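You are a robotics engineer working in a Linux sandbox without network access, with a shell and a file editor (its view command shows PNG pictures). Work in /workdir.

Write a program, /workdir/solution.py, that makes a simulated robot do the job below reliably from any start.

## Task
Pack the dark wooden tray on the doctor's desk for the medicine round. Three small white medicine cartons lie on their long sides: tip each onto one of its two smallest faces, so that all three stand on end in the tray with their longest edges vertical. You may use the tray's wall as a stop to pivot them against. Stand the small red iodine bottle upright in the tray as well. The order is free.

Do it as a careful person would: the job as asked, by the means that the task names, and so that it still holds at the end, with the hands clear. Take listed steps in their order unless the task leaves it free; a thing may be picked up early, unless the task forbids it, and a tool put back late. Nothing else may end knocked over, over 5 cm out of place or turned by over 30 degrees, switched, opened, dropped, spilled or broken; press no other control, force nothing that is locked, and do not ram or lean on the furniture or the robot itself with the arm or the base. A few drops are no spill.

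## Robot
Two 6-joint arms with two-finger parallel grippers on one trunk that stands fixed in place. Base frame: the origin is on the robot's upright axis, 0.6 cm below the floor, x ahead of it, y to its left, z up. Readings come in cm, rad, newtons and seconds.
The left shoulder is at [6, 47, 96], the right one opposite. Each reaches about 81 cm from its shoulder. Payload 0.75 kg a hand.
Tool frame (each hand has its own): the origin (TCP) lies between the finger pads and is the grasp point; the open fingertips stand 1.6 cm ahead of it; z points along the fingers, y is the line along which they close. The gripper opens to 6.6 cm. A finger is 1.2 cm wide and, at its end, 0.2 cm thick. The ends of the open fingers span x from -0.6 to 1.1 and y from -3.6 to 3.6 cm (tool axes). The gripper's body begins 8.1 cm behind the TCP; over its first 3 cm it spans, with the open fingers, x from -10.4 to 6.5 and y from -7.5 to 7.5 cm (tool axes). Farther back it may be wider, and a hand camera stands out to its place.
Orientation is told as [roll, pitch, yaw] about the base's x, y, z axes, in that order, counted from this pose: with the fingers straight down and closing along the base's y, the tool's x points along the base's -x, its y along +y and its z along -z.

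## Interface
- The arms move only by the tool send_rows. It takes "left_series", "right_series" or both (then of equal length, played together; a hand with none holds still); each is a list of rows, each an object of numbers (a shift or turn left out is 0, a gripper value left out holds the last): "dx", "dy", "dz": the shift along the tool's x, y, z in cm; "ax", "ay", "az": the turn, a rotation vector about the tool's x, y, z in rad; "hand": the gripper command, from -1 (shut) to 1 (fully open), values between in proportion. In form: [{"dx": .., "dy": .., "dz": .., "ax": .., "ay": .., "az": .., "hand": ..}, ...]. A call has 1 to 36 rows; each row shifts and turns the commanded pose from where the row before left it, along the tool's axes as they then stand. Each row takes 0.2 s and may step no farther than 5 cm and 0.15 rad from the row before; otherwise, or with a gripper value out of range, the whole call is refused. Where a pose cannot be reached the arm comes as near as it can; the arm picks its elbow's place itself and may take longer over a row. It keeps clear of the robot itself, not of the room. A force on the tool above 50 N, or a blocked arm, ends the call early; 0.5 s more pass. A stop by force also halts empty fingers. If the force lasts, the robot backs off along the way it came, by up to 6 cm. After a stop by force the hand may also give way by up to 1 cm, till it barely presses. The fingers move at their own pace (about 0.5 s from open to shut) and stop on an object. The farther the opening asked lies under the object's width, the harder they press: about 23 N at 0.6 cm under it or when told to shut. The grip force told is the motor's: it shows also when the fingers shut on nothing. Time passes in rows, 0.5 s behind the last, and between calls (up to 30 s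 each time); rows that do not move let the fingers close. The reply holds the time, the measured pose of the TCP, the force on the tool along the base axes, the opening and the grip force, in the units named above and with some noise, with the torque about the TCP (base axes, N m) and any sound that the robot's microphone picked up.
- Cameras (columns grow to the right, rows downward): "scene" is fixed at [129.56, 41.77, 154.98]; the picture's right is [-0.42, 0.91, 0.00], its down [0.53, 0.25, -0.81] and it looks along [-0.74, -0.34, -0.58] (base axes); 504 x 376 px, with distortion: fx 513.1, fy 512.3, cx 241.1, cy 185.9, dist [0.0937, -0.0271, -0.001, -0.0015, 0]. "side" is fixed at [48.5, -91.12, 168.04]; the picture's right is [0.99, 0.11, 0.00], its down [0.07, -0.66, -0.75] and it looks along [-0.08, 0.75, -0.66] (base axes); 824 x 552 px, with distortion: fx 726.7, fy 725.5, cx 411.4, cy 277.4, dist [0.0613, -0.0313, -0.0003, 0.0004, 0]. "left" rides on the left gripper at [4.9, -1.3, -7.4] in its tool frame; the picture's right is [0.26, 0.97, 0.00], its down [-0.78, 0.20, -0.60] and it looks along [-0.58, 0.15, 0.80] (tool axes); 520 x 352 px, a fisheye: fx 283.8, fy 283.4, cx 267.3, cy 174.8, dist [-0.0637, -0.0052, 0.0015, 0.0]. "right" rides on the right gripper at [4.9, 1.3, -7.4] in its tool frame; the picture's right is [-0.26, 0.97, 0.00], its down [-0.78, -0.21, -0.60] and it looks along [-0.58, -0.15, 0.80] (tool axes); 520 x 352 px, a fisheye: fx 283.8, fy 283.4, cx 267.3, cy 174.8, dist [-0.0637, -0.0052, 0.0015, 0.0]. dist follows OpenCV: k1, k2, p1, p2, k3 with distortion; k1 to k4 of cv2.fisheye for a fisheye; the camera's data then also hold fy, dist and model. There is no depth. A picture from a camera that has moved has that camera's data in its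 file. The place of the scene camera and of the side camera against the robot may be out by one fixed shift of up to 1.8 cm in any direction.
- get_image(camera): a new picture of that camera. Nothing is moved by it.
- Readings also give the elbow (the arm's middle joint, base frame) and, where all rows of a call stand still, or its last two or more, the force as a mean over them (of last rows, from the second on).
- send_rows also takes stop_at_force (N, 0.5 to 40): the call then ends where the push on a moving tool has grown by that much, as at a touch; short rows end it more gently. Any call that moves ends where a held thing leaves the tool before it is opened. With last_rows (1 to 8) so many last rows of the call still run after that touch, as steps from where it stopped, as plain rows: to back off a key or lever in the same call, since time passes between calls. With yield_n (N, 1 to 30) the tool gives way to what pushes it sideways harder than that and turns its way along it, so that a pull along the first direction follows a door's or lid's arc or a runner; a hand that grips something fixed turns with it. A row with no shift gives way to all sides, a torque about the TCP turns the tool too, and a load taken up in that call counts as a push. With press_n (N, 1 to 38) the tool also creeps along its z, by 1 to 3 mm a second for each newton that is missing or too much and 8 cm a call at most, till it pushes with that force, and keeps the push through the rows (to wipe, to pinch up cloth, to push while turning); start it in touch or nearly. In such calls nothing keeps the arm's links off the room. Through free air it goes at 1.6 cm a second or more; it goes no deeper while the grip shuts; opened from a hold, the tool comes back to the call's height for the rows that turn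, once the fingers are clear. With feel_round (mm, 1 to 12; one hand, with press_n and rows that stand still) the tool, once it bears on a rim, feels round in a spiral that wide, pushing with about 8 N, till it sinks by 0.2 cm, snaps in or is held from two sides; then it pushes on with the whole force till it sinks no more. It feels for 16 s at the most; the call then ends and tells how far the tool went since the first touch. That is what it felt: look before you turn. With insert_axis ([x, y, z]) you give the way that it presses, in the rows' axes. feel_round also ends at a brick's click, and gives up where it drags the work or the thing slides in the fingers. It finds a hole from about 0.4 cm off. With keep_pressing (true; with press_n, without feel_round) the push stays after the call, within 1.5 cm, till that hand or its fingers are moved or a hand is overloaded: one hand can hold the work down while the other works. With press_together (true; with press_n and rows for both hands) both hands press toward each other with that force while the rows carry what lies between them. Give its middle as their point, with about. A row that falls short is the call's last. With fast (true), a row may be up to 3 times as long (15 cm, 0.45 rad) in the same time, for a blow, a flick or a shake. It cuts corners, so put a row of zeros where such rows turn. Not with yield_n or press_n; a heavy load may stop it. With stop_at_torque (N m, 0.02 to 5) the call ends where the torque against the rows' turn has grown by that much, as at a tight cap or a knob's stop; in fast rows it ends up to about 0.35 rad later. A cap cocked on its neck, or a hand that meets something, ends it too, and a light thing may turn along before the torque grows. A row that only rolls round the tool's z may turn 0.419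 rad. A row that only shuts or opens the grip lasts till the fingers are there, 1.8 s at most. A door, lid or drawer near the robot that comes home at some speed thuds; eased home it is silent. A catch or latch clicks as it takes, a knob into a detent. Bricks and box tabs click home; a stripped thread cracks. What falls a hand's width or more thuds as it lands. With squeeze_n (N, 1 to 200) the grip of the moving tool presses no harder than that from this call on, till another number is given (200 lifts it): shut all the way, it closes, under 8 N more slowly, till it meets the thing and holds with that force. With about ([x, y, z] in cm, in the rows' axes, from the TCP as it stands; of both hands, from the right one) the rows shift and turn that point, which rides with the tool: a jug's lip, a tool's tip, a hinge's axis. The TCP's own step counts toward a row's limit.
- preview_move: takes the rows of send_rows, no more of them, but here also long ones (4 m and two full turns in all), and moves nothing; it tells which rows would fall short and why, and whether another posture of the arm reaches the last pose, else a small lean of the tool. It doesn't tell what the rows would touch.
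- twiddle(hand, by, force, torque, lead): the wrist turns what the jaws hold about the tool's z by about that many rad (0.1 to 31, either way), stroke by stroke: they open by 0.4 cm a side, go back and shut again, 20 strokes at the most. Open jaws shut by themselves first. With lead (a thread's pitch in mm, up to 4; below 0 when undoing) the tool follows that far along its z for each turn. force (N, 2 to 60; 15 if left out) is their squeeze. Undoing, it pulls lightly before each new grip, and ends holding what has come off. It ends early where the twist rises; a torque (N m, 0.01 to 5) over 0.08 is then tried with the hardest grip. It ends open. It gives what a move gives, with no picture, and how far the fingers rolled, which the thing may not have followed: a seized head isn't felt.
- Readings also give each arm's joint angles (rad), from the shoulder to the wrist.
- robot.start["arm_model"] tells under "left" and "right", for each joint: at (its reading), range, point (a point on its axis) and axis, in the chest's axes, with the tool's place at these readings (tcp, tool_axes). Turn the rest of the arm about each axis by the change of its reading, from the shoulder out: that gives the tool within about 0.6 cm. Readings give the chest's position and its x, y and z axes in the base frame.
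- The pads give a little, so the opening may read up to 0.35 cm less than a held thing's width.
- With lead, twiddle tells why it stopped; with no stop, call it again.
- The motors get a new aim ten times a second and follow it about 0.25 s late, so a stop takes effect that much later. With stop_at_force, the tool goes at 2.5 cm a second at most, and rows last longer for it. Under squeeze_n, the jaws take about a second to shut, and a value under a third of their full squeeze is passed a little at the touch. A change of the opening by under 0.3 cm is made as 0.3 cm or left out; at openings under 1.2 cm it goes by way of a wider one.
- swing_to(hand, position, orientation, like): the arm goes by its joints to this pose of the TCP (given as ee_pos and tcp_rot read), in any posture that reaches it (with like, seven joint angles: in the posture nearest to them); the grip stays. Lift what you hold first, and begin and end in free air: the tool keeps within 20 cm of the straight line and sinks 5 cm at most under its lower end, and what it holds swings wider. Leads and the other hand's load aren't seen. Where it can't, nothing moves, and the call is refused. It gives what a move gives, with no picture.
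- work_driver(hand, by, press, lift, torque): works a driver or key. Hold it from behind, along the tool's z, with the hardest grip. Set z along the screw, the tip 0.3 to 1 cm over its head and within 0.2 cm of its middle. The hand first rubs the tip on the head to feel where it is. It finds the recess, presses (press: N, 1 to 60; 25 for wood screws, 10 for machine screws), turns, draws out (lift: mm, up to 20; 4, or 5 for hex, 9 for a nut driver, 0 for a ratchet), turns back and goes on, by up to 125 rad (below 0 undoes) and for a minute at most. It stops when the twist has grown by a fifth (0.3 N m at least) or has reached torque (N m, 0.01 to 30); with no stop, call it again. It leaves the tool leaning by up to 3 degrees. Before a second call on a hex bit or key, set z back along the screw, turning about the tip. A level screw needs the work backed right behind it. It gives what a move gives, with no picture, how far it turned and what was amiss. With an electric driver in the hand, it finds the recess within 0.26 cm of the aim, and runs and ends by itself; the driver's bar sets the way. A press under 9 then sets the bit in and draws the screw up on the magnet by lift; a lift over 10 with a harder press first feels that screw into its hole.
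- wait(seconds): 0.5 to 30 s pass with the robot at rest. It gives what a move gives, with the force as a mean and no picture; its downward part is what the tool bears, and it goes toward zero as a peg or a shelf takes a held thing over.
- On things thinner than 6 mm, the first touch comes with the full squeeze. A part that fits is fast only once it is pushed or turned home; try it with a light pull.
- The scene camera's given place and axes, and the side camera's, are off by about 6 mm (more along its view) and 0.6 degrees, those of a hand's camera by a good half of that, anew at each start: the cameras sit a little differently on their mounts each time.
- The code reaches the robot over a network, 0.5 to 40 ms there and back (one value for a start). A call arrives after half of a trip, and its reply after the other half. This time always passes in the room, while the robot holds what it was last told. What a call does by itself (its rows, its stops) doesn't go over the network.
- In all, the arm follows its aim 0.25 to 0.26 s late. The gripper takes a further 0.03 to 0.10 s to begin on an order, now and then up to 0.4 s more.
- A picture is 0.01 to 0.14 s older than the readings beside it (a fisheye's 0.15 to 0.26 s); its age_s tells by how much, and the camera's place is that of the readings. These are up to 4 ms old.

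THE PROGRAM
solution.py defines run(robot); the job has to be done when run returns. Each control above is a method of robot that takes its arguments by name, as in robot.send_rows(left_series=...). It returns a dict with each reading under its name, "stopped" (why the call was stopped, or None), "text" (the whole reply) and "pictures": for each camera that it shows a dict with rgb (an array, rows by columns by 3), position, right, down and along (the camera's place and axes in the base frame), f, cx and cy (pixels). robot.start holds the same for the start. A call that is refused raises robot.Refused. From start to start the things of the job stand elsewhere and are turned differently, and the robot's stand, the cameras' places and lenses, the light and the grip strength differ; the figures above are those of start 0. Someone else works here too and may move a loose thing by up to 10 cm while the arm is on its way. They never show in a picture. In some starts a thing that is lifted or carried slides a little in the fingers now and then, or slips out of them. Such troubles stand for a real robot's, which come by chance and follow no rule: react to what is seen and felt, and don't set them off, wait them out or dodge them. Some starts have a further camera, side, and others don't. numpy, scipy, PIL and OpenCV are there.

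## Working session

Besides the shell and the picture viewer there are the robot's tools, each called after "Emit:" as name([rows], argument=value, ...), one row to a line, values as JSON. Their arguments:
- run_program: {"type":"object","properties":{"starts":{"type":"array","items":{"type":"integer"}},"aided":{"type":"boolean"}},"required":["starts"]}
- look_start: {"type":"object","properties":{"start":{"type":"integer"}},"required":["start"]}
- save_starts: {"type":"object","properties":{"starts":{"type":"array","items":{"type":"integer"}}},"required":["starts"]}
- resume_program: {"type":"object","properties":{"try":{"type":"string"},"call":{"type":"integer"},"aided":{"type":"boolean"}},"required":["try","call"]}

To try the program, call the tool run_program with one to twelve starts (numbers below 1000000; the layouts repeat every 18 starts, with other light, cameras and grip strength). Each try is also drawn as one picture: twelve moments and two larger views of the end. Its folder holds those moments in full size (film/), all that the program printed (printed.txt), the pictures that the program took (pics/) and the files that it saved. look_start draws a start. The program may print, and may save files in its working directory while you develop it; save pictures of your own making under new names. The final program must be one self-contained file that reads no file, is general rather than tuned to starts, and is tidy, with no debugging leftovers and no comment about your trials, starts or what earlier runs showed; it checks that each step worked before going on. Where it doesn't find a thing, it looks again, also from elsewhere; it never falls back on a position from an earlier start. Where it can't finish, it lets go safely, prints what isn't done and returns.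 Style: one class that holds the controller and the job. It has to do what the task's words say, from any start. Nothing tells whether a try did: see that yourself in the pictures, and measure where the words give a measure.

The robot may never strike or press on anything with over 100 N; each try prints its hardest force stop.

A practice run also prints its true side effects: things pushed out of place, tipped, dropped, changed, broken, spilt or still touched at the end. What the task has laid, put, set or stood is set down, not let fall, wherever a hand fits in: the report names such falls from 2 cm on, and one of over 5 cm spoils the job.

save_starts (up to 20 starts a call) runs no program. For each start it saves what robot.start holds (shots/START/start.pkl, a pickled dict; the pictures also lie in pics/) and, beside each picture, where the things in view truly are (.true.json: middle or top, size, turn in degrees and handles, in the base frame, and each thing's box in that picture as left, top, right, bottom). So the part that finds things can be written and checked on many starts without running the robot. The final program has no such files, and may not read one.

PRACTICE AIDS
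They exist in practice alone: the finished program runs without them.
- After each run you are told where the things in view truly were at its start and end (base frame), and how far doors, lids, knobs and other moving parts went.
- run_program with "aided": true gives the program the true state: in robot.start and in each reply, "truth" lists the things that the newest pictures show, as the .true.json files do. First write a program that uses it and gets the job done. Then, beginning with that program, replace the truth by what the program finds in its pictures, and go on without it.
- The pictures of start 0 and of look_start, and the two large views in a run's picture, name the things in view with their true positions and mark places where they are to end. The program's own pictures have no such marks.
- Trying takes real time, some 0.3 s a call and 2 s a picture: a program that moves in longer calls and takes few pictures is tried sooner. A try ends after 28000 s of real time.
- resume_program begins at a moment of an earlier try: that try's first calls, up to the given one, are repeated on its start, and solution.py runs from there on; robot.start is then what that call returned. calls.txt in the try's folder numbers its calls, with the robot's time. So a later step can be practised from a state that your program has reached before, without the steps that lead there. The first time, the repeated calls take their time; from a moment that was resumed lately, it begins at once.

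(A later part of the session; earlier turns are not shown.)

```bash
cd /workdir/dev && cat p5_vision.py; cat lab.py t36.py; df -h /workdir | tail -1; ls /workdir
```

```text
    # ------------------------------------------------------------------ pictures

    def take_view(self, name, hide_load=False):
        """A picture, with its camera tethered to where that is believed to be."""
        picture = self.robot.get_image(camera=name)["pictures"][name]
        red, green, blue = np.moveaxis(np.log(cv2.GaussianBlur(picture["rgb"].astype(np.float32), (0, 0), 0.7) + 25), -1, 0)
        view = Record(name=name, lens=picture, p=np.array(picture["position"], float),
                      R=np.c_[picture["right"], picture["down"], picture["along"]],
                      colour=np.dstack([(red + green + blue) / 3, 1.5 * (red - green), 2 * (green - blue)]))
        if name in self.arms:
            arm = self.arms[name]
            tool = tether(self.tool_of(arm), BASE, 0.7, 0.025 if arm.sightings else 0.06)
            view.q, mount = arm.q, chain(inverse(self.forward(arm, arm.q)), view)
            tether(put(view, chain(tool, mount)), tool, 0.05, 0.002)
        elif name in self.mounts:
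            tether(put(view, self.mounts[name]), BASE, 0.05, 0.001)
        else:
            tether(view, BASE, 1.0, 0.01)
        view.free = self.free_of_robot(view, hide_load)
        view.both = np.dstack([view.colour, view.free])
        return view

    def free_of_robot(self, view, hide_load):
        """Mask of the pixels that the robot doesn't fill; slim fingers seen from afar don't count."""
        free = np.zeros(view.colour.shape[:2], np.uint8)
        free[3:-3, 3:-3] = 1
        for arm in self.arms.values():
            tool, links = self.tool_of(arm), self.forward(arm, arm.q)
            parts = [tool.p + part @ tool.R.T for part in self.hand_parts(arm.opening)]
            if arm.name == view.name:
                parts = parts[len(self.body):]
            else:
                joints = [arm.shoulder - 15 * UP, arm.shoulder, links.elbow, links.wrist]
                parts = [(part[:, None] + 0.8 * BALL).reshape(-1, 3) for part in parts[:len(self.body)]]
                parts += [np.vstack([a + 6 * BALL, b + 6 * BALL]) for a, b in zip(joints, joints[1:])]
            if hide_load and self.grip and self.grip.arm is arm:
                load = chain(tool, self.grip.held)
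                parts.append(load.p + 1.2 * self.shapes[self.grip.thing.kind].points @ load.R.T)
            for part in parts:
                cv2.fillConvexPoly(free, cv2.convexHull(project(view, part).clip(-3000, 3000).astype(np.int32)), 0)
        return free.astype(np.float32)

    def in_sight(self, view, points, thing):
        """Which points on a thing are in the picture, and hidden neither by the robot nor by other things."""
        seen = sample(view.free, project(view, points)) > 0.99
        rays = view.p - points[seen]
        rays = points[seen, None] + np.arange(0.6, 14, 0.6)[:, None] * (rays / np.linalg.norm(rays, axis=1)[:, None])[:, None]
        for solid in self.all_but(thing):
            seen[seen], rays = (clear := distance(rays, solid).min(axis=1, initial=9) > 0.3), rays[clear]
        for solid in self.tray_walls():
            seen[seen], rays = (clear := distance(rays, solid).min(axis=1, initial=9) > -0.1), rays[clear]
        return seen

    def edges(self, view, thing):
        """Points on the edges of a thing that a camera sees, with their pixels and the normals there."""
        shape = self.shapes[thing.kind]
        points = thing.p + shape.points @ thing.R.T
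        facing = (shape.faces @ thing.R.T * (view.p - points)).sum(axis=2) > 0
        shown = np.where(shape.sharp, facing.any(axis=0), facing[0] != facing[1])
        shown[shown] = self.in_sight(view, points[shown], thing)
        points, tangents = points[shown], shape.tangents[shown] @ thing.R.T
        pixels = project(view, points)
        rates = np.stack([project(view, points + 0.01 * axis) - pixels for axis in EYE], -1) / 0.01
        along = np.einsum("nij,nj->ni", rates, tangents)
        length = np.linalg.norm(along, axis=1) + 1e-6
        normals = along[:, ::-1] * [1, -1] / length[:, None]
        scale = view.lens["f"] / np.linalg.norm(view.p - points, axis=1)
        return Record(points=points, pixels=pixels, normals=normals, rates=np.einsum("ni,nij->nj", normals, rates),
                      scale=scale, weights=np.minimum(length / scale, 1))

    @staticmethod
    def edge_offsets(view, edges, reach):
        """Offsets in pixels from model edges to the likeliest colour steps near them, and the steps' clearness."""
        width = np.hypot(1.2, reach * edges.scale)[:, None]
        offsets = width * np.linspace(-2.5, 2.5, 25)
        gap = np.maximum(0.25 * width, 1.0)
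        across, along = edges.normals[:, None], (edges.normals[:, ::-1] * [1, -1] * edges.scale[:, None])[:, None]
        middle = edges.pixels[:, None] + offsets[..., None] * across
        step = np.mean([sample(view.colour, middle + shift * along + gap[..., None] * across)
                        - sample(view.colour, middle + shift * along - gap[..., None] * across)
                        for shift in (-0.4, -0.2, 0, 0.2, 0.4)], axis=0)
        step = np.linalg.norm(step, axis=2) * (sample(view.free, middle) > 0.99)
        before, peak, after = step[:, :-2], step[:, 1:-1], step[:, 2:]
        clearness = (peak >= np.maximum(before, after)) * peak ** 2 / (peak ** 2 + 0.25 ** 2)
        likely = clearness * np.exp(-0.5 * (offsets[:, 1:-1] / width) ** 2)
        best = np.arange(len(peak)), likely.argmax(axis=1)
        nudge = (after - before)[best] / np.maximum(2 * (2 * peak - before - after)[best], 1e-6)
        return offsets[:, 1:-1][best] + nudge.clip(-0.5, 0.5) * width[:, 0] * 5 / 24, likely[best]

    def fit(self, views, things, reaches):
        """Adjust things, cameras and what they are tethered to, so that model edges meet the pictures' edges."""
        bodies = list(views) + list(things)
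        for body in bodies:
            if hasattr(body.anchor, "anchor") and not any(body.anchor is other for other in bodies):
                bodies.append(body.anchor)
        columns = {id(body): slice(6 * i, 6 * i + 6) for i, body in enumerate(bodies)}

        def equations(points, rates, body, other):
            rows = np.zeros((len(points), 6 * len(bodies)))
            for sign, member in ((1, body), (-1, other)):
                if id(member) in columns:
                    rows[:, columns[id(member)]] = sign * np.c_[rates[:, :3], rates[:, 3:] + np.cross(points - member.p, rates[:, :3])]
            return rows

        for reach in reaches:
            rows, misses = [], []
            for body in bodies:
                axes, expected = body.anchor.R.T, chain(body.anchor, body.expected)
                rates = np.kron(np.eye(2), axes) / body.slack[:, None]
                rows.append(equations(np.tile(body.p, (6, 1)), rates, body, body.anchor))
                misses.append(rates @ np.r_[expected.p - body.p, turn_between(body.R, expected.R)])
            for view, thing in itertools.product(views, things):
                edges = self.edges(view, thing)
                if len(edges.points):
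                    offsets, clearness = self.edge_offsets(view, edges, reach)
                    weights = np.sqrt(clearness * edges.weights) / np.hypot(2.0, 0.15 * edges.scale)
                    rows.append(equations(edges.points, np.c_[edges.rates, 0 * edges.rates] * weights[:, None], thing, view))
                    misses.append(offsets * weights)
            rows = np.vstack(rows)
            steps = np.linalg.solve(rows.T @ rows, rows.T @ np.concatenate(misses))
            for body in bodies:
                step = steps[columns[id(body)]]
                body.p, body.R = body.p + step[:3], turn(step[3:]) @ body.R

    # ------------------------------------------------------------------ searching

    def paint(self, view):
        """Mark how pale, and how red, each pixel is when compared with the desk round the tray."""
        spots = np.array([(x, y, 0) for x in range(-24, 10) for y in range(-22, 23) if x < -14 or abs(y) > 18])
        colours = sample(view.both, project(view, self.tray.p + spots @ self.tray.R.T))
        seen = colours[colours[:, 3] > 0.99]
        desk = np.median(seen if len(seen) > 30 else view.both[view.free > 0], axis=0)
        light, red, yellow, _ = np.moveaxis(view.both - desk, -1, 0)
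        view.marks = np.dstack([np.minimum(ramp(-red - 0.4 * yellow, 0.02, 0.25), ramp(light - 1.5 * red, -0.7, -0.2)),
                                np.minimum(ramp(red, 0.05, 0.4), ramp(light + 0.6 * red, -0.9, -0.1)), view.free])

    def likeness(self, view, kind, centres, axes, margin):
        """For a shape at many poses: the sums and counts of how well a picture bears out its outline and colours."""
        shape, count = self.shapes[kind], len(centres)
        eyes = np.einsum("ni,nij->nj", view.p - centres, axes)
        facing = eyes @ shape.faces.transpose(0, 2, 1) > (shape.faces * shape.points).sum(axis=2)[:, None]
        which, edge = np.nonzero(facing[0] != facing[1])
        inside, outside = (project(view, np.float32(
            (centres[:, None] + (shape.points + way * shape.bulges) @ axes.transpose(0, 2, 1))[which, edge]))
            for way in (-margin, margin))
        inner, outer = sample(view.both, inside), sample(view.both, outside)
        seen, step = np.minimum(inner[:, 3], outer[:, 3]) > 0.99, (inner - outer)[:, :3]
        if kind == "tray":
            clear = ramp(step[:, 1] - 0.5 * step[:, 0], -0.6, 0.6)
            return np.array([np.bincount(which, seen * clear, count), np.bincount(which, seen, count)])
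        spill = np.maximum(sample(view.marks, outside)[:, 0], 0)
        clear = (2 - 2 / (1 + (step ** 2).sum(axis=1) / 0.25 ** 2)) * (1 - spill) - 1
        marks = sample(view.marks, project(view, centres[:, None] + shape.skin.points @ axes.transpose(0, 2, 1)))
        shown = np.maximum(eyes @ shape.skin.normals.T / np.linalg.norm(eyes, axis=1)[:, None] - 0.15, 0) * (marks[..., 2] > 0.99)
        return np.array([np.bincount(which, seen * clear, count), np.bincount(which, seen, count),
                         (shown * np.where(shape.skin.red, marks[..., 1], marks[..., 0])).sum(axis=1), shown.sum(axis=1)])

    def find_tray(self, views):
        """Search the space in front of the robot for the tray's dark outline."""
        steps, headings = np.arange(-24, 24.1, 2.0), np.arange(-5, 6) * 0.1
        spots = np.array([(heading, 55 + x, y, DESK_HEIGHT) for heading in headings for x in steps for y in steps])
        axes, total = np.array([about_z(heading) for heading in spots[:, 0]]), 0
        for view in views:
            likeness = sum(self.likeness(view, "tray", spots[:, 1:], axes, margin) for margin in (1.0, 3.0))
            blur = 2.5 if view.name in SIDE else 0.8
            total += np.log(gaussian_filter(np.exp(20 * self.belief(likeness, 1.2)).reshape(len(headings), len(steps), -1),
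                                            (0.4 * blur, blur, blur)))
        self.tray = Record(kind="tray", p=spots[total.argmax(), 1:], R=axes[total.argmax()])

    def aim(self, view, spread):
        """Turn a camera, by up to a few times spread, till it has the tray where its picture shows it."""
        ways, distant = np.c_[0 * EYE, view.R.T], np.linalg.norm(self.tray.p - view.p)

        def score(twists, margin):
            likeness = self.likeness(view, "tray", *counter_moved(self.tray, view.p, twists @ ways), margin * distant)
            return self.belief(likeness, 0.6) - 0.01 * (twists ** 2).sum(axis=1) / spread ** 2

        best = search(score, np.zeros(3), [1, 1, 0.5], ((spread, 0.06), (0.035, 0.03), (0.015, 0.016)))
        make_move([view], view.p, best @ ways)

    def register(self, views):
        """Find the tray, and with it where the cameras truly were."""
        self.things = []
        self.find_tray(views)
        tether(self.tray, BASE, [99, 99, 2], [1e-4, 1e-4, 9])
        hand_views = [view for view in views if view.name in self.arms]
        for view in hand_views:
            self.aim(view, 2 * view.anchor.slack[3])
        self.fit(hand_views, [self.tray], [1.5, 1, 1, 0.7, 0.5])
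        for view in views:
            if view.name not in self.mounts:
                self.aim(view, 0.03)
        self.fit(views, [self.tray], [1, 0.7, 0.5, 0.3, 0.2, 0.2])
        for view in views:
            self.paint(view)

    def rate(self, views, kind, posture, spots, margin):
        """How well the pictures show a resting thing at each spot (x, y, heading), from 0 to 1."""
        axes = Rotation.from_rotvec(spots[:, 2:] * UP).as_matrix() @ POSTURE[posture]
        centres = np.c_[spots[:, :2], np.full(len(spots), self.tray.p[2] + abs(POSTURE[posture][2]) @ HALF[kind])]
        centres[:, 2] += TRAY_FLOOR * self.in_tray(centres)
        return self.belief(sum(self.likeness(view, kind, centres, axes, margin) for view in views), 1.0)

    @staticmethod
    def belief(likeness, caution):
        """One figure for a likeness; with caution, the little that is seen of a thing counts for less."""
        if len(likeness) == 2:
            return likeness[0] / (likeness[1] + 50 * caution)
        clear, edges, fitting, patches = likeness
        return (clear + edges) / (2 * edges + 50 * caution) * (fitting + patches) / (2 * patches + 6 * caution)

    def shortlists(self, views, area, fineness):
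        """For each kind and posture, the likeliest spots among these points, each at several headings."""
        lists = {}
        for kind, posture, count, arc in SEARCHES:
            spots = np.array([(x, y, heading) for x, y, _ in area
                              for heading in np.linspace(0, arc, 1 + (count - 1) * fineness, endpoint=False)])
            lists[kind, posture] = spots[np.argsort(-self.rate(views, kind, posture, spots, 0.8))[:len(spots) // 20 + 8]]
        return lists

    def best_thing(self, views, shortlists, kinds):
        """The thing of one of these kinds that the pictures show most plainly, near the listed spots."""
        found = []
        for (kind, posture), spots in shortlists.items():
            if kind in kinds:
                score = functools.partial(self.rate, views, kind, posture)
                spot = search(score, spots[np.argsort(-score(spots, 0.8))[:8]], [1, 1, 0.25], ((0.7, 0.6), (0.3, 0.45)), 160)
                found.append(self.resting(kind, posture, *spot))
                found[-1].belief = score(spot[None], 0.45)[0]
        return max(found, key=lambda thing: thing.belief)

    def without(self, views, things):
        """The pictures with these things blanked out."""
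        copies = [Record(**{**vars(view), "both": view.both.copy(), "marks": view.marks.copy()}) for view in views]
        for view, thing in itertools.product(copies, things):
            hull = cv2.convexHull(np.int32(project(view, thing.p + 1.08 * self.shapes[thing.kind].points @ thing.R.T)))
            blank = cv2.fillConvexPoly(np.zeros_like(view.free), hull, 1) > 0
            view.both[blank] = view.marks[blank] = 0
        return copies

    def missing(self):
        """The kinds of the things that are neither found nor in a hand."""
        kinds = list(KINDS)
        for thing in self.things + ([self.grip.thing] if self.grip else []):
            kinds.remove(thing.kind)
        return kinds

    def adjust(self, views, reaches):
        for thing in self.things:
            tether(thing, self.tray, [2, 2, 0.1], [0.02, 0.02, 0.5])
        self.fit(views, [self.tray] + self.things, reaches)

    def find_things(self, views):
        """Find the cartons and the bottle, the plainest first; then take a closer look at each."""
        area = [(x, y, 0) for x in np.arange(-35, TRAY_X, 1.5) for y in np.arange(-28, 31, 1.5)]
        shortlists = self.shortlists(views, self.tray.p + area @ self.tray.R.T, 1)
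        while self.missing():
            self.things.append(self.best_thing(self.without(views, self.things), shortlists, self.missing()))
        self.adjust(views, [1, 1, 0.7, 0.5, 0.4, 0.3, 0.2])
        nearby = np.array(list(itertools.product(range(-3, 4), range(-3, 4), [0])))
        for index, thing in enumerate(self.things):
            clear = self.without(views, self.all_but(thing))
            self.things[index] = self.best_thing(clear, self.shortlists(clear, thing.p + nearby, 2), [thing.kind])
        self.things = [thing for thing in self.things if thing.belief > FOUND]
        self.adjust(views, [0.5, 0.4, 0.3, 0.2, 0.15, 0.1])

    def make_out(self, views):
        """Work out the whole scene from these pictures; False if they don't show the tray."""
        self.register(views)
        self.find_things(views)
        if not self.shows(views, self.tray, FOUND):
            self.tray, self.things = None, []
            return False
        for view in views:
            if view.name in self.arms:
                self.note_sighting(self.arms[view.name], view.q, view.anchor)
            else:
                self.mounts[view.name] = pose(view.p, view.R)
        return True

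    # ------------------------------------------------------------------ looking from close by

    def seek_hand(self, views, own, loads):
        """Search round where a hand is believed to be for the pose that the pictures bear out best."""
        tool, spread = own.anchor, np.repeat([1.0, 0.03], 3)

        def score(moves, margin):
            sights = [(own, body.kind, *counter_moved(body, tool.p, moves)) for body in [self.tray] + self.things]
            sights += [(view, load.kind, *moved(load, tool.p, moves)) for load in loads for view in views if view is not own]
            likenesses = [self.likeness(*sight, margin) for sight in sights]
            return (sum([1, 0.3, 3, 0][:len(likeness)] @ likeness for likeness in likenesses)
                    - 0.5 * ((moves / spread) ** 2).sum(axis=1))

        best = search(score, np.zeros(6), spread, ((1.0, 1.0), (0.5, 0.8), (0.3, 0.6), (0.15, 0.45)))
        make_move([tool, own] + loads, tool.p, best)

    def follow_load(self, own):
        """Find how the load has slid in the fingers since the last look, by where its print now lies."""
        grip, tool = self.grip, own.anchor
        load, shape, last = grip.thing, self.shapes[grip.thing.kind].print, grip.last_view
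        was = chain(last.anchor, grip.held)
        eyes, before = (last.p - was.p) @ was.R - shape.points, project(last, was.p + shape.points @ was.R.T)
        shown = (eyes * shape.normals).sum(axis=1) > 0.4 * np.linalg.norm(eyes, axis=1)
        shown &= sample(last.free, before) > 0.99
        ways = np.kron(np.eye(2), tool.R.T) * np.c_[[1, 0.25, 1, 0.06, 0.25, 0.08]]

        def score(slides, blur):
            places, axes = moved(load, tool.p, slides @ ways)
            now = project(own, np.float32(places[:, None] + shape.points[shown] @ axes.transpose(0, 2, 1)))
            old, new = sample(pattern(last, blur), before[shown]), sample(pattern(own, blur), now)
            return (new @ old / np.sqrt(old @ old * (new * new).sum(axis=1) + 1e-6)
                    - 0.03 * np.log(1 + (slides ** 2).sum(axis=1) / 0.3 ** 2))

        put(load, chain(tool, grip.held))
        best = search(score, np.zeros(6), np.ones(6), ((0.8, 7), (0.4, 5), (0.25, 4), (0.15, 3), (0.07, 2)), 1200)
        make_move([load], tool.p, best @ ways)
        grip.held, grip.last_view = chain(inverse(tool), load), own

    def shows(self, views, body, least):
        likeness = sum(self.likeness(view, body.kind, body.p[None], body.R[None], 0.5) for view in views)
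        return self.belief(likeness, 0.3)[0] > least

    def track(self, arm, cameras, target=None):
        """Find anew, by what stands around, where a hand is. False if the things are not where they were."""
        views = [self.take_view(name) for name in cameras]
        own, loads = views[cameras.index(arm.name)], [self.grip.thing] if self.grip else []
        for view in views:
            self.paint(view)
        tether(self.tray, BASE, 0.05, 0.002)
        for thing in self.things:
            tether(thing, self.tray, 0.15, 0.02)
        for load in loads:
            self.follow_load(own)
            tether(load, own.anchor, [0.3, 0.2, 0.3], 0.03)
        self.seek_hand(views, own, loads)
        self.fit(views, [self.tray] + self.things + loads, [0.5, 0.4, 0.3, 0.2, 0.15, 0.1])
        for load in loads:
            self.grip.held = chain(inverse(own.anchor), load)
        if target and not self.shows([own], target, IN_PLACE):
            return False
        if self.wary and len(views) > 1 and not all(self.shows(views, body, IN_PLACE) for body in [self.tray] + self.things):
            self.wary = False
            return False
        self.note_sighting(arm, own.q, own.anchor)
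        return True
import os; os.environ['OMP_NUM_THREADS']='1'; os.environ['OPENBLAS_NUM_THREADS']='1'
import pickle,time,sys
from data import *
from cam import grid
import cv2; cv2.setNumThreads(1)
PARTS=['p0_head.py','p0b_shapes.py','p3_init.py','p1_arm.py','p2_plan.py','p5_vision.py']+[f for f in ['p6_job.py'] if os.path.exists(f)]
exec(''.join(open(f).read()+('\n' if f[1] in '1235' else '') for f in PARTS))
np.set_printoptions(precision=2,suppress=True,linewidth=200)
START=pickle.load(open('../shots/9/start.pkl','rb'))
class Fake:
    start=START
    def get_image(s,camera): return {'pictures':{camera:s.pics[camera]}}
def new_job(): return TrayPacker(Fake())
def load(job,g,cams=None):
    job.robot.pics={e['cam']:e['pic'] for e in g if cams is None or e['cam'] in cams}
    job.cameras=list(job.robot.pics)
    for n,a in job.arms.items(): a.q=g[0]['q'][n]; a.opening=g[0]['opening'][n]
def truth(g): return list({tuple(t['centre']):t for e in g for t in e['truth']}.values())
def true_scene(job,g):
    seen=truth(g); T=[t for t in seen if t['name']=='wooden tray']
    if T: job.tray=pose(np.array(T[0]['centre'])-[0,0,3.2],about_z(math.radians(T[0]['yaw']+90))); job.tray.kind='tray'
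    job.things=[]
    for t in seen:
        h=t['foot_top_z'][1]-t['foot_top_z'][0]; yaw=math.radians(t['yaw'])
        if t['name']=='medicine box': job.things.append(job.resting('carton','end' if h>7 else 'side' if h>4.3 else 'flat',*t['centre'][:2],yaw))
        if t['name']=='iodine bottle': job.things.append(job.resting('bottle','end' if h>7 else 'side',*t['centre'][:2],yaw))
def show(job,view,things,size=(520,380),zoom=True,k=3):
    im=cv2.resize(view.lens['rgb'][:,:,::-1],None,fx=k,fy=k,interpolation=cv2.INTER_CUBIC); im=(255*(im/255)**0.75).astype(np.uint8); U=[]
    im[cv2.resize(view.free,None,fx=k,fy=k)<0.5,0]=120
    for t in things:
        e=job.edges(view,t); U.append(e.pixels)
        for u,n,sc in zip(e.pixels,e.normals,e.scale):
            d=n[::-1]*[1,-1]*0.3*sc
            a,b=((u-d+0.5)*k-0.5)*16,((u+d+0.5)*k-0.5)*16
            cv2.line(im,tuple(a.astype(int).tolist()),tuple(b.astype(int).tolist()),(255,255,0) if t.kind!='carton' else (255,0,255),1,cv2.LINE_AA,4)
    U=np.vstack(U)*k if U else []
    if zoom and len(U):
        c=(U.min(0)+U.max(0))/2; s=min(np.array(size)/(np.ptp(U,axis=0)+60))
        if s<1: im=cv2.GaussianBlur(im,(0,0),0.35/s)
        return cv2.warpAffine(im,np.array([[s,0,size[0]/2-c[0]*s],[0,s,size[1]/2-c[1]*s]]),size)
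    return cv2.resize(im,size,interpolation=cv2.INTER_AREA)

def views_of(job,g,skip=()):
    out=[]
    for e in g:
        if e['cam'] not in skip: load(job,[e]); out.append(job.take_view(e['cam']))
    return out
def surveys(f): return [g for g in groups(f) if g[0]['tag']=='survey']
from multiprocessing import Pool
def pmap(f,args):
    with Pool(2) as p:
        for o in p.imap(f,args):
            if o: print(o,flush=True)
from t23 import *
from cam import start_truth
def desc(job,g,pl):
    l=chain(inverse(job.tray),pl.thing).p; lean=np.degrees(np.arctan2(np.hypot(*g.tool.R[:2,2])*np.sign(g.tool.R[2,0]),-g.tool.R[2,2]))
    return f"{g.thing.kind[0]}{g.thing.posture[0]}{g.arm.name[0].upper()} l{lean:.0f} o{g.opening:.1f} m{g.merit:.1f} ({l[0]:.0f},{l[1]:.0f}){'' if pl.upright else ' RELAY'}"
def setup(s):
    job=start_job(s); true_scene(job,[dict(truth=[t for t in start_truth(s) if 'centre' in t and t['name'][:3] in('med','iod','woo')])]); job.desk_spots=[t.p for t in job.things]
    for a in job.arms.values(): a.q=a.home
    return job
def play(job):
    out=[]
    for _ in range(8):
        st=job.next_step()
        if not st: break
        g,pl=st; out.append(desc(job,g,pl)); job.things=job.all_but(g.thing)+[pl.thing]
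    return all(job.packed(t) for t in job.things),out
def one(s):
    job=setup(s); t0=time.time(); ok,out=play(job)
    return f"{s} {ok} {time.time()-t0:.0f}s "+' | '.join(out)
if __name__=='__main__':
    j=new_job(); print([round(j.joint_room(q),2) for a in j.arms.values() for q in [a.home]+a.lookouts])
    pmap(one,range(18))
/dev/vda        252G  2.0G   80G   3% /
dev
mont.py
pics
runs
shots
solution.py
start0
summ.py
summ2.py
v
```

Emit:
run_program(starts=[5,13,22,25,15,21], aided=true)

```text
start 5: the program ran to its end; ended at 339 s after 217 calls; force stops 0; side effects: none; picture: runs/014_start5/film.png
truly, at the start (base frame, cm): medicine box middle [28.0, -17.9, 77.0], turned 66.0 degrees; wooden tray middle [51.5, 0.7, 77.7], turned -92.0 degrees; medicine box middle [36.3, -1.3, 77.0], turned -96.0 degrees; medicine box middle [28.9, -5.5, 77.0], turned -145.0 degrees; iodine bottle middle [30.1, 22.2, 78.7], turned -171.0 degrees; wooden tray top [51.5, 0.7, 75.8], turned -92.0 degrees; mouse mat middle [52.8, 1.3, 74.6], turned -162.0 degrees; keyboard nine key middle [67.2, 10.2, 76.3], slid to -0.0 (shut 0.0, open 0.2); keyboard six key middle [67.3, 12.3, 76.2], slid to -0.0 (shut 0.0, open 0.2); keyboard three key middle [67.5, 14.4, 76.1], slid to -0.0 (shut 0.0, open 0.2); desk upper drawer middle [42.9, 10.0, 59.8], slid to 0.0 (shut 0.0, open 33.0)
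truly, at the end (base frame, cm): medicine box middle [56.7, -6.6, 79.7], turned 164.0 degrees; wooden tray middle [51.5, 0.7, 77.7], turned -92.0 degrees; medicine box middle [46.4, -2.5, 79.7], turned 164.0 degrees; medicine box middle [56.9, 3.8, 79.7], turned -16.0 degrees; iodine bottle middle [47.1, 7.6, 80.0], turned -120.0 degrees; wooden tray top [51.5, 0.7, 75.8], turned -92.0 degrees
truly, parts that move: keyboard nine key slides from 0 (shut) to 2 (open) mm: -0 at the start, -0 to -0 on the way, -0 at the end; keyboard six key slides from 0 (shut) to 2 (open) mm: -0 at the start, -0 to -0 on the way, -0 at the end; keyboard three key slides from 0 (shut) to 2 (open) mm: -0 at the start, -0 to -0 on the way, -0 at the end; desk upper drawer slides from 0 (shut) to 330 (open) mm: 0 at the start, 0 to 0 on the way, 0 at the end; keyboard eight key slides from 0 (shut) to 2 (open) mm: -0 at the start, -0 to -0 on the way, -0 at the end; keyboard five key slides from 0 (shut) to 2 (open) mm: -0 at the start, -0 to -0 on the way, -0 at the end; keyboard seven key slides from 0 (shut) to 2 (open) mm: -0 at the start, -0 to -0 on the way, -0 at the end; desk lower drawer slides from 0 (shut) to 330 (open) mm: 0 at the start, 0 to 0 on the way, 0 at the end
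All three cartons and the bottle stand in the tray.

start 13: the program ran to its end; ended at 411 s after 251 calls; force stops 0; side effects: none; picture: runs/014_start13/film.png
truly, at the start (base frame, cm): medicine box middle [37.4, -21.5, 77.2], turned -163.0 degrees; wooden tray middle [58.7, -1.3, 77.8], turned -94.0 degrees; medicine box middle [34.6, -1.1, 77.2], turned 86.0 degrees; medicine box middle [38.4, 7.6, 77.2], turned 160.0 degrees; iodine bottle middle [51.0, 20.2, 78.9], turned -102.0 degrees; wooden tray top [58.7, -1.3, 76.0], turned -94.0 degrees; mouse mat middle [60.0, -0.7, 74.8], turned -164.0 degrees
truly, at the end (base frame, cm): medicine box middle [53.7, -4.1, 79.8], turned -15.0 degrees; wooden tray middle [58.7, -1.2, 77.8], turned -94.0 degrees; medicine box middle [60.7, -8.2, 79.8], turned -15.0 degrees; medicine box middle [61.1, 2.1, 79.8], turned 165.0 degrees; iodine bottle middle [54.1, 5.7, 80.2], turned -30.0 degrees; wooden tray top [58.7, -1.2, 76.0], turned -94.0 degrees
truly, parts that move: desk upper drawer slides from 0 (shut) to 330 (open) mm: 0 at the start, 0 to 0 on the way, 0 at the end; keyboard nine key slides from 0 (shut) to 2 (open) mm: -0 at the start, -0 to -0 on the way, -0 at the end; keyboard six key slides from 0 (shut) to 2 (open) mm: -0 at the start, -0 to -0 on the way, -0 at the end; keyboard three key slides from 0 (shut) to 2 (open) mm: -0 at the start, -0 to -0 on the way, -0 at the end; keyboard eight key slides from 0 (shut) to 2 (open) mm: -0 at the start, -0 to -0 on the way, -0 at the end; keyboard five key slides from 0 (shut) to 2 (open) mm: -0 at the start, -0 to -0 on the way, -0 at the end; desk lower drawer slides from 0 (shut) to 330 (open) mm: 0 at the start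, 0 to 0 on the way, 0 at the end; keyboard two key slides from 0 (shut) to 2 (open) mm: -0 at the start, -0 to -0 on the way, -0 at the end
!stop stopped in row 10 (right hand): the held thing left the tool; the commanded pose is now the measured one [-0.0  3.0  1.0 -0.0  0.0 -0.0]
!pick failed 0.0
All three cartons and the bottle stand in the tray.

start 22: the program ran to its end; ended at 340 s after 218 calls; force stops 0; side effects: none; picture: runs/014_start22/film.png
truly, at the start (base frame, cm): medicine box middle [33.2, -14.1, 76.5], turned 14.0 degrees; wooden tray middle [50.0, 0.1, 77.1], turned -88.0 degrees; medicine box middle [29.1, -4.7, 76.5], turned 41.0 degrees; medicine box middle [32.2, 9.1, 76.5], turned -21.0 degrees; iodine bottle middle [26.9, 16.0, 78.2], turned 150.0 degrees; wooden tray top [50.0, 0.1, 75.3], turned -88.0 degrees; mouse mat middle [51.3, 0.8, 74.1], turned -158.0 degrees; keyboard three key middle [64.8, 15.0, 75.6], slid to -0.0 (shut 0.0, open 0.2); keyboard six key middle [64.8, 12.9, 75.7], slid to -0.0 (shut 0.0, open 0.2); keyboard nine key middle [64.8, 10.8, 75.8], slid to -0.0 (shut 0.0, open 0.2); keyboard two key middle [66.9, 15.1, 75.6], slid to -0.0 (shut 0.0, open 0.2); keyboard five key middle [66.9, 13.0, 75.7], slid to -0.0 (shut 0.0, open 0.2); keyboard eight key middle [66.9, 10.9, 75.8], slid to -0.0 (shut 0.0, open 0.2); pen middle [66.6, 22.9, 74.5], turned -178.0 degrees; keyboard zero key middle [68.9, 17.2, 75.5], slid to -0.0 (shut 0.0, open 0.2); keyboard one key middle [69.0, 15.1, 75.6], slid to -0.0 (shut 0.0, open 0.2)
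truly, at the end (base frame, cm): medicine box middle [55.9, -6.6, 79.1], turned 169.0 degrees; wooden tray middle [50.0, 0.1, 77.1], turned -88.0 degrees; medicine box middle [45.3, -3.9, 79.1], turned 169.0 degrees; medicine box middle [55.4, 3.7, 79.1], turned 169.0 degrees; iodine bottle middle [44.6, 6.7, 79.5], turned -151.0 degrees; wooden tray top [50.0, 0.1, 75.3], turned -88.0 degrees
truly, parts that move: keyboard three key slides from 0 (shut) to 2 (open) mm: -0 at the start, -0 to -0 on the way, -0 at the end; keyboard six key slides from 0 (shut) to 2 (open) mm: -0 at the start, -0 to -0 on the way, -0 at the end; keyboard nine key slides from 0 (shut) to 2 (open) mm: -0 at the start, -0 to -0 on the way, -0 at the end; keyboard two key slides from 0 (shut) to 2 (open) mm: -0 at the start, -0 to -0 on the way, -0 at the end; keyboard five key slides from 0 (shut) to 2 (open) mm: -0 at the start, -0 to -0 on the way, -0 at the end; keyboard eight key slides from 0 (shut) to 2 (open) mm: -0 at the start, -0 to -0 on the way, -0 at the end; keyboard zero key slides from 0 (shut) to 2 (open) mm: -0 at the start, -0 to -0 on the way, -0 at the end; keyboard one key slides from 0 (shut) to 2 (open) mm: -0 at the start, -0 to -0 on the way, -0 at the end
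All three cartons and the bottle stand in the tray.

start 25: the program ran to its end; ended at 418 s after 264 calls; force stops 0; side effects: none; picture: runs/014_start25/film.png
truly, at the start (base frame, cm): medicine box middle [35.2, -17.8, 77.5], turned -122.0 degrees; wooden tray middle [52.7, 4.6, 78.2], turned -83.0 degrees; medicine box middle [31.4, -5.2, 77.5], turned -54.0 degrees; medicine box middle [34.1, 5.0, 77.5], turned -53.0 degrees; iodine bottle middle [28.0, 15.4, 79.2], turned 120.0 degrees; wooden tray top [52.7, 4.6, 76.3], turned -83.0 degrees; mouse mat middle [53.9, 5.4, 75.1], turned -153.0 degrees; keyboard three key middle [66.3, 20.6, 76.6], slid to -0.0 (shut 0.0, open 0.2); keyboard six key middle [66.5, 18.5, 76.7], slid to -0.0 (shut 0.0, open 0.2); keyboard nine key middle [66.7, 16.4, 76.8], slid to -0.0 (shut 0.0, open 0.2); keyboard two key middle [68.4, 20.8, 76.6], slid to -0.0 (shut 0.0, open 0.2); keyboard five key middle [68.6, 18.7, 76.7], slid to -0.0 (shut 0.0, open 0.2); keyboard eight key middle [68.8, 16.6, 76.8], slid to -0.0 (shut 0.0, open 0.2); pen middle [67.5, 28.6, 75.5], turned -173.0 degrees; keyboard one key middle [70.5, 21.0, 76.6], slid to -0.0 (shut 0.0, open 0.2); keyboard zero key middle [70.3, 23.1, 76.5], slid to -0.0 (shut 0.0, open 0.2)
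truly, at the end (base frame, cm): medicine box middle [54.5, 8.2, 80.2], turned -7.0 degrees; wooden tray middle [52.7, 4.6, 78.2], turned -83.0 degrees; medicine box middle [59.2, -1.3, 80.2], turned 173.0 degrees; medicine box middle [48.2, 0.7, 80.2], turned 173.0 degrees; iodine bottle middle [47.1, 11.0, 80.5], turned -177.0 degrees; wooden tray top [52.7, 4.6, 76.3], turned -83.0 degrees
truly, parts that move: keyboard three key slides from 0 (shut) to 2 (open) mm: -0 at the start, -0 to -0 on the way, -0 at the end; keyboard six key slides from 0 (shut) to 2 (open) mm: -0 at the start, -0 to -0 on the way, -0 at the end; keyboard nine key slides from 0 (shut) to 2 (open) mm: -0 at the start, -0 to -0 on the way, -0 at the end; keyboard two key slides from 0 (shut) to 2 (open) mm: -0 at the start, -0 to -0 on the way, -0 at the end; keyboard five key slides from 0 (shut) to 2 (open) mm: -0 at the start, -0 to -0 on the way, -0 at the end; keyboard eight key slides from 0 (shut) to 2 (open) mm: -0 at the start, -0 to -0 on the way, -0 at the end; keyboard one key slides from 0 (shut) to 2 (open) mm: -0 at the start, -0 to -0 on the way, -0 at the end; keyboard zero key slides from 0 (shut) to 2 (open) mm: -0 at the start, -0 to -0 on the way, -0 at the end
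!changed 4 by [0.0 0.0 0.0] 0.0 bel 0.32 0.64 0.57 0.58 0.36 0.09 err [-0.3  5.4 -0.0] tilt 0 h 5.0 foot 0.0
!pick failed 5.7
!changed 1 by [0.0 0.0 0.0] 0.0 bel 0.19 err [ 0.3 -0.2  0.0] tilt 0 h 5.0 foot 0.0
!pick failed 6.59
All three cartons and the bottle stand in the tray.

start 15: the program ran to its end; ended at 513 s after 304 calls; force stops 0; side effects: none; picture: runs/014_start15/film.png
truly, at the start (base frame, cm): medicine box middle [37.3, -20.9, 76.2], turned -137.0 degrees; wooden tray middle [56.0, -3.7, 76.8], turned -93.0 degrees; medicine box middle [38.6, -10.2, 76.2], turned -96.0 degrees; medicine box middle [34.5, -1.2, 76.2], turned -1.0 degrees; iodine bottle middle [39.0, 12.7, 77.9], turned 103.0 degrees; wooden tray top [56.0, -3.7, 75.0], turned -93.0 degrees; mouse mat middle [57.4, -3.2, 73.8], turned -163.0 degrees
truly, at the end (base frame, cm): medicine box middle [50.9, -10.2, 78.8], turned -20.0 degrees; wooden tray middle [56.0, -3.7, 76.8], turned -93.0 degrees; medicine box middle [61.3, -7.6, 78.8], turned 160.0 degrees; medicine box middle [51.4, 0.1, 78.8], turned 160.0 degrees; iodine bottle middle [58.4, 2.6, 79.2], turned 171.0 degrees; wooden tray top [56.0, -3.7, 75.0], turned -93.0 degrees
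truly, parts that move: desk upper drawer slides from 0 (shut) to 330 (open) mm: 0 at the start, 0 to 0 on the way, 0 at the end; keyboard nine key slides from 0 (shut) to 2 (open) mm: -0 at the start, -0 to -0 on the way, -0 at the end; keyboard six key slides from 0 (shut) to 2 (open) mm: -0 at the start, -0 to -0 on the way, -0 at the end; keyboard eight key slides from 0 (shut) to 2 (open) mm: -0 at the start, -0 to -0 on the way, -0 at the end; keyboard three key slides from 0 (shut) to 2 (open) mm: -0 at the start, -0 to -0 on the way, -0 at the end; keyboard five key slides from 0 (shut) to 2 (open) mm: -0 at the start, -0 to -0 on the way, -0 at the end; keyboard seven key slides from 0 (shut) to 2 (open) mm: -0 at the start, -0 to -0 on the way, -0 at the end; keyboard two key slides from 0 (shut) to 2 (open) mm: -0 at the start, -0 to -0 on the way, -0 at the end
!changed 4 by [0.0 0.0 0.0] 0.0 bel 0.59 0.20 err [ 0.0  0.2 -0.1] tilt 89 h 7.9 foot 4.6
!slid [ 0.6 -0.0  0.9] [ 0.6 -2.0 -0.2]
!changed 4 by [0.0 0.0 0.0] 0.0 bel 0.50 0.55 0.62 0.42 0.31 0.20 err [-0.1  0.1 -0.1] tilt 0 h 5.0 foot 0.1
!pick failed 6.6
!changed 4 by [0.0 0.0 0.0] 0.0 bel 0.53 0.39 0.40 0.21 err [-0.0  0.2 -0.1] tilt 85 h 8.2 foot 4.4
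!survey incomplete 8s [56.0 -3.7 73.6]
!slid [ 0.2 -0.0  1.3] [ 1.1 -4.1  0.6]
All three cartons and the bottle stand in the tray.

start 21: the program ran to its end; ended at 343 s after 219 calls; force stops 0; side effects: none; picture: runs/014_start21/film.png
truly, at the start (base frame, cm): medicine box middle [31.6, -20.2, 76.9], turned 143.0 degrees; wooden tray middle [49.9, 1.0, 77.6], turned -92.0 degrees; medicine box middle [29.6, -0.8, 76.9], turned -46.0 degrees; medicine box middle [25.6, 16.0, 76.9], turned 95.0 degrees; iodine bottle middle [28.8, 23.3, 78.7], turned 178.0 degrees; wooden tray top [49.9, 1.0, 75.7], turned -92.0 degrees; mouse mat middle [51.2, 1.6, 74.5], turned -162.0 degrees; keyboard three key middle [65.7, 14.9, 76.0], slid to -0.0 (shut 0.0, open 0.2); keyboard six key middle [65.6, 12.8, 76.1], slid to -0.0 (shut 0.0, open 0.2); keyboard nine key middle [65.5, 10.7, 76.2], slid to -0.0 (shut 0.0, open 0.2); keyboard two key middle [67.8, 14.7, 76.0], slid to -0.0 (shut 0.0, open 0.2); keyboard five key middle [67.7, 12.6, 76.1], slid to -0.0 (shut 0.0, open 0.2); keyboard eight key middle [67.6, 10.5, 76.2], slid to -0.0 (shut 0.0, open 0.2); pen middle [68.1, 22.6, 74.9], turned 178.0 degrees; keyboard one key middle [69.9, 14.6, 76.0], slid to -0.0 (shut 0.0, open 0.2); keyboard zero key middle [70.0, 16.7, 76.0], slid to -0.0 (shut 0.0, open 0.2)
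truly, at the end (base frame, cm): medicine box middle [51.7, -5.8, 79.6], turned -35.0 degrees; wooden tray middle [49.9, 1.0, 77.6], turned -92.0 degrees; medicine box middle [48.3, 4.8, 79.6], turned 145.0 degrees; medicine box middle [44.8, -2.4, 79.6], turned -35.0 degrees; iodine bottle middle [56.1, 8.4, 79.9], turned -82.0 degrees; wooden tray top [49.9, 1.0, 75.7], turned -92.0 degrees
truly, parts that move: keyboard three key slides from 0 (shut) to 2 (open) mm: -0 at the start, -0 to -0 on the way, -0 at the end; keyboard six key slides from 0 (shut) to 2 (open) mm: -0 at the start, -0 to -0 on the way, -0 at the end; keyboard nine key slides from 0 (shut) to 2 (open) mm: -0 at the start, -0 to -0 on the way, -0 at the end; keyboard two key slides from 0 (shut) to 2 (open) mm: -0 at the start, -0 to -0 on the way, -0 at the end; keyboard five key slides from 0 (shut) to 2 (open) mm: -0 at the start, -0 to -0 on the way, -0 at the end; keyboard eight key slides from 0 (shut) to 2 (open) mm: -0 at the start, -0 to -0 on the way, -0 at the end; keyboard one key slides from 0 (shut) to 2 (open) mm: -0 at the start, -0 to -0 on the way, -0 at the end; keyboard zero key slides from 0 (shut) to 2 (open) mm: -0 at the start, -0 to -0 on the way, -0 at the end
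All three cartons and the bottle stand in the tray.
```

```bash
cd /workdir/runs; ls 014_start15 014_start15/* | head -40; cat 014_start15/notes.txt 2>/dev/null | cut -c1-170
```

```text
014_start15/calls.txt
014_start15/film.png
014_start15/log00.pkl
014_start15/log01.pkl
014_start15/log02.pkl
014_start15/notes.txt
014_start15/printed.txt
014_start15/solution.py

014_start15:
calls.txt
film
film.png
log00.pkl
log01.pkl
log02.pkl
notes.txt
pics
printed.txt
solution.py

014_start15/film:
00_0s.png
01_39s.png
02_57s.png
03_96s.png
04_136s.png
05_185s.png
06_224s.png
07_289s.png
08_362s.png
09_441s.png
10_471s.png
11_513s.png

014_start15/pics:
000_left.json
000_left.png
000_right.json
000_right.png
[18] survey 9s [55.9 -3.7 73.5]
[18]      carton side [-17.0  -7.2] bel 0.58 err [ 0.0  0.2 -0.1] tilt 0 h 5.0 foot 0.1
[18]      carton side [-21.5   1.7] bel 0.57 err [ 0.1  0.3 -0.1] tilt 0 h 5.0 foot 0.1
[18]      carton side [-17.9 -18.1] bel 0.57 err [-0.1  0.1 -0.1] tilt 0 h 5.0 foot 0.1
[18]      bottle end [-17.7  15.8] bel 0.44 err [ 0.1  0.3 -0.0] tilt 0 h 8.5 foot 0.1
[18] plan 4s carton side right held [1.3 0.0 1.9] open 5.6 endlean 70 m 0.0 room 1.0 [2.0 7.0] head 59
[24]   track 4 by [-0.0 -0.0 -0.1] 0.9 bel 0.53 0.58 0.48 0.53 0.50 0.37 err [ 0.0  0.2 -0.1] tilt 0 h 5.0 foot 0.1
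[25]     settle [-0.1 -0.0 -0.1] 0.6
[26]     settle [-0.0 -0.1  0.0] 0.6
[27]   track 1 by [0.1 0.3 0.1] 0.6 bel 0.54 err [-0.0  0.1 -0.1] tilt 0 h 5.0 foot 0.1
[30]     settle [ 0.1  0.1 -0.2] 0.3
[31]     settle [ 0.0 -0.1 -0.1] 0.2
[32]   shut 2.93
[36]   slide [-0.0  0.0 -0.0] [ 0.1 -0.7 -0.6]
[36] plan 2s carton side right held [1.5 0.0 1.7] open 5.6 endlean 70 m 0.0 room 1.0 [ 5.5 -3.5] head 6
[42]   slide [ 0.1 -0.1  0.1] [-1.7 -1.2 -1.3]
[42]   track 4 by [-0.3  0.5 -0.3] 0.3 bel 0.63 0.56 0.45 0.34 err [0.1 0.3 0.1] tilt 90 h 7.8 foot 4.0
[44]     settle [ 0.1 -0.1 -0.1] 0.3
[47]     settle [ 0.1  0.0 -0.1] 0.3
[52]   lowered [0.2 0.0 0.1] [-0.4, -0.9, 8.3]
[71] survey 8s [56.0 -3.6 73.6]
[71]      carton end [ 5.4 -3.6] bel 0.57 err [-0.1  0.0  0.0] tilt 90 h 7.8 foot 1.3
[71]      carton side [-21.5   1.7] bel 0.58 err [ 0.1  0.3 -0.1] tilt 0 h 5.0 foot 0.1
[71]      carton side [-17.9 -18.0] bel 0.59 err [-0.1  0.1 -0.1] tilt 0 h 5.0 foot 0.1
[71]      bottle end [-17.7  15.8] bel 0.44 err [ 0.1  0.3 -0.0] tilt 0 h 8.5 foot 0.1
[71] plan 2s bottle end left held [0.3 0.0 0.4] open 6.6 endlean 35 m 0.0 room 1.0 [-1.5  7.0] head -12
[77]   track 4 by [-0.2  0.5  0.1] 0.6 bel 0.41 0.57 0.29 0.49 0.64 0.44 err [0.1 0.3 0.0] tilt 0 h 8.5 foot 0.1
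[78]     settle [-0.1 -0.2  0.2] 0.4
[79]     settle [-0.0  0.1 -0.1] 0.4
[80]   track 1 by [-0.1  0.4  0.0] 0.7 bel 0.48 err [0.0 0.2 0.0] tilt 0 h 8.5 foot 0.1
[81]     settle [0.1 0.0 0.2] 0.3
[82]     settle [ 0.0  0.0 -0.0] 0.2
[83]   shut 3.67
[87]   slide [-0.0  0.0  0.1] [ 0.3  0.1 -0.2]
[87] plan 1s bottle end left held [0.2 0.0 0.5] open 6.6 endlean 35 m 0.0 room 1.0 [2.0 7.0] head -25
[93]   slide [0.3 0.1 0.5] [ 0.8 -2.2  1.2]
[93]   track 4 by [-0.9  0.2  0.9] 1.1 bel 0.54 0.32 0.52 0.59 err [-0.1  0.4  0.9] tilt 1 h 8.6 foot 3.9
[95]     settle [ 0.1 -0.1 -0.0] 0.3
[96]     settle [0.1 0.1 0.0] 0.4
[99]   lowered [ 0.2 -0.2  1.0] [-23.0, 20.6, 5.4]
[117] survey 9s [55.9 -3.7 73.5]
[117]      carton side [-21.5   1.7] bel 0.57 err [ 0.1  0.3 -0.1] tilt 0 h 5.0 foot 0.1
[117]      carton end [ 5.4 -3.6] bel 0.55 err [-0.1  0.0  0.0] tilt 90 h 7.8 foot 1.3
[117]      carton side [-17.8 -18.0] bel 0.59 err [-0.0  0.2 -0.1] tilt 0 h 5.0 foot 0.1
[117]      bottle end [2.2 6.5] bel 0.47 err [0.2 0.1 0.0] tilt 0 h 8.5 foot 1.3
[117] plan 1s carton side right held [ 1.3 -0.0  1.9] open 6.6 endlean 70 m -1.0 room 4.5 [-5.0  3.5] head 16
[123]   track 4 by [ 0.0 -0.1 -0.2] 0.8 bel 0.35 0.56 0.53 0.37 0.50 0.24 err [ 0.2  0.4 -0.0] tilt 0 h 5.0 foot 0.1
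[123]     settle [0.0 0.0 0.0] 1.0
[125]     settle [ 0.1  0.0 -0.1] 0.3
[126]   track 1 by [-0.0  0.1  0.0] 0.2 bel 0.42 err [0.2 0.4 0.0] tilt 0 h 5.0 foot 0.1
[126]     settle [-0.0  0.1 -0.1] 0.4
[128]     settle [-0.1 -0.1 -0.2] 0.4
[129]   shut 2.92
[133]   slide [-0.0 -0.0  0.0] [ 0.2 -0.6 -0.3]
[133] plan 1s carton side right held [ 1.3 -0.0  1.6] open 6.6 endlean 70 m -1.0 room 4.5 [-5.0  3.5] head 16
[139]   slide [0.3 0.1 0.3] [-0.4  0.3  0.7]
[139] !changed 4 by [0.0 0.0 0.0] 0.0 bel 0.59 0.20 err [ 0.0  0.2 -0.1] tilt 89 h 7.9 foot 4.6
[157] survey 8s [55.9 -3.7 73.6]
[157]      carton end [ 5.3 -3.6] bel 0.52 err [-0.2  0.0 -0.0] tilt 90 h 7.8 foot 1.3
[157]      carton side [-17.9 -17.9] bel 0.50 err [-0.1  0.2 -0.1] tilt 0 h 5.0 foot 0.1
[157]      bottle end [2.2 6.6] bel 0.34 err [0.1 0.1 0.0] tilt 0 h 8.5 foot 1.3
[157] plan 0s carton side right held [ 1.4 -0.2  1.9] open 6.6 endlean 71 m -1.0 room 4.5 [-5.0  3.5] head 16
[163] !slid [ 0.6 -0.0  0.9] [ 0.6 -2.0 -0.2]
[163]   track 4 by [-0.1  0.0 -0.0] 1.0 bel err [ 0.0  0.3 -0.1] tilt 92 h 8.0 foot 4.3
[165]     settle [ 0.1 -0.0 -0.0] 0.2
[166]     settle [-0.1  0.2  0.0] 0.5
[172]   lowered [ 0.2  0.2 -0.1] [-7.2, -13.4, 11.9]
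[191] survey 8s [55.9 -3.7 73.6]
[191]      carton side [-17.8 -18.0] bel 0.56 err [-0.0  0.1 -0.1] tilt 0 h 5.0 foot 0.1
[191]      carton end [-4.7  3.7] bel 0.56 err [ 0.1  0.2 -0.0] tilt 90 h 7.8 foot 1.3
[191]      carton end [ 5.4 -3.6] bel 0.51 err [-0.1 -0.0 -0.0] tilt 90 h 7.8 foot 1.3
[191]      bottle end [2.2 6.5] bel 0.44 err [0.2 0.1 0.1] tilt 0 h 8.5 foot 1.3
[191] plan 0s carton side right held [ 1.0 -0.0  2.7] open 6.6 endlean 70 m -1.0 room 0.7 [-5.0 -7.0] head -6
[197] !changed 4 by [0.0 0.0 0.0] 0.0 bel 0.50 0.55 0.62 0.42 0.31 0.20 err [-0.1  0.1 -0.1] tilt 0 h 5.0 foot 0.1
[197] !pick failed 6.6
[213] survey 8s [55.9 -3.6 73.6]
[213]      carton side [-17.8 -18.0] bel 0.58 err [-0.0  0.1 -0.1] tilt 0 h 5.0 foot 0.1
[213]      carton end [-4.7  3.8] bel 0.55 err [0.1 0.2 0.0] tilt 90 h 7.8 foot 1.3
[213]      carton end [ 5.4 -3.6] bel 0.53 err [-0.1  0.1  0.0] tilt 90 h 7.8 foot 1.3
[213]      bottle end [2.1 6.6] bel 0.45 err [0.1 0.1 0.0] tilt 0 h 8.5 foot 1.3
[213] plan 0s carton side right held [1.0 0.0 2.7] open 6.6 endlean 70 m -2.0 room 0.7 [-5.0 -7.0] head -6
[219]   track 4 by [-0.4 -0.3  0.1] 0.4 bel 0.50 err [-0.1  0.1 -0.1] tilt 0 h 5.0 foot 0.1
[220]     settle [ 0.0  0.2 -0.1] 0.3
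[221]     settle [0.0 0.1 0.0] 0.9
[222]   track 1 by [ 0.1 -0.0 -0.1] 0.9 bel 0.49 err [-0.1  0.0 -0.1] tilt 0 h 5.0 foot 0.1
[222]     settle [ 0.1  0.2 -0.1] 1.0
[224]     settle [-0.1 -0.1 -0.3] 0.4
[225]   shut 2.92
[229]   slide [-0.0  0.1  0.0] [-0.5 -1.2 -0.1]
[229] plan 0s carton side right held [1.0 0.1 2.5] open 6.6 endlean 69 m -2.0 room 0.7 [-5.0 -7.0] head -6
[236]   slide [ 0.2 -0.1  0.4] [0.4 4.3 0.5]
[236] !changed 4 by [0.0 0.0 0.0] 0.0 bel 0.53 0.39 0.40 0.21 err [-0.0  0.2 -0.1] tilt 85 h 8.2 foot 4.4
[254] !survey incomplete 8s [56.0 -3.7 73.6]
[254]      carton end [ 5.3 -3.6] bel 0.52 err [-0.2  0.0 -0.0] tilt 90 h 7.8 foot 1.3
[254]      carton end [-4.7  3.8] bel 0.45 err [0.1 0.3 0.1] tilt 90 h 7.8 foot 1.3
[269] survey 8s [56.0 -3.6 73.8]
[269]      carton end [ 5.4 -3.5] bel 0.46 err [-0.1  0.1 -0.0] tilt 90 h 7.8 foot 1.3
[269]      carton end [-4.7  3.8] bel 0.38 err [0.1 0.2 0.0] tilt 90 h 7.8 foot 1.3
[269]      bottle end [2.1 6.6] bel 0.31 err [-0.0  0.1 -0.0] tilt 0 h 8.5 foot 1.3
[269] plan 0s carton side right held [ 1.2 -0.2  2.7] open 6.6 endlean 74 m -2.0 room 0.7 [-5.0 -7.0] head -6
[275] !slid [ 0.2 -0.0  1.3] [ 1.1 -4.1  0.6]
[275]   track 4 by [0.2 0.0 0.1] 0.3 bel err [-0.1  0.2 -0.2] tilt 95 h 8.2 foot 4.4
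[278]     settle [0.1 0.1 0.3] 0.4
[279]     settle [-0.2  0.1 -0.1] 0.3
[285]   lowered [ 0.2  0.3 -0.1] [1.0, 3.6, 10.3]
[304] survey 8s [56.0 -3.6 73.7]
[304]      carton end [-4.7 -6.7] bel 0.63 err [ 0.0  0.1 -0.0] tilt 90 h 7.8 foot 1.3
[304]      carton end [-4.8  3.8] bel 0.57 err [0.0 0.2 0.0] tilt 90 h 7.8 foot 1.3
[304]      carton end [ 5.4 -3.6] bel 0.52 err [-0.1  0.0 -0.0] tilt 90 h 7.8 foot 1.3
[304]      bottle end [2.1 6.5] bel 0.44 err [0.1 0.1 0.0] tilt 0 h 8.5 foot 1.3
```

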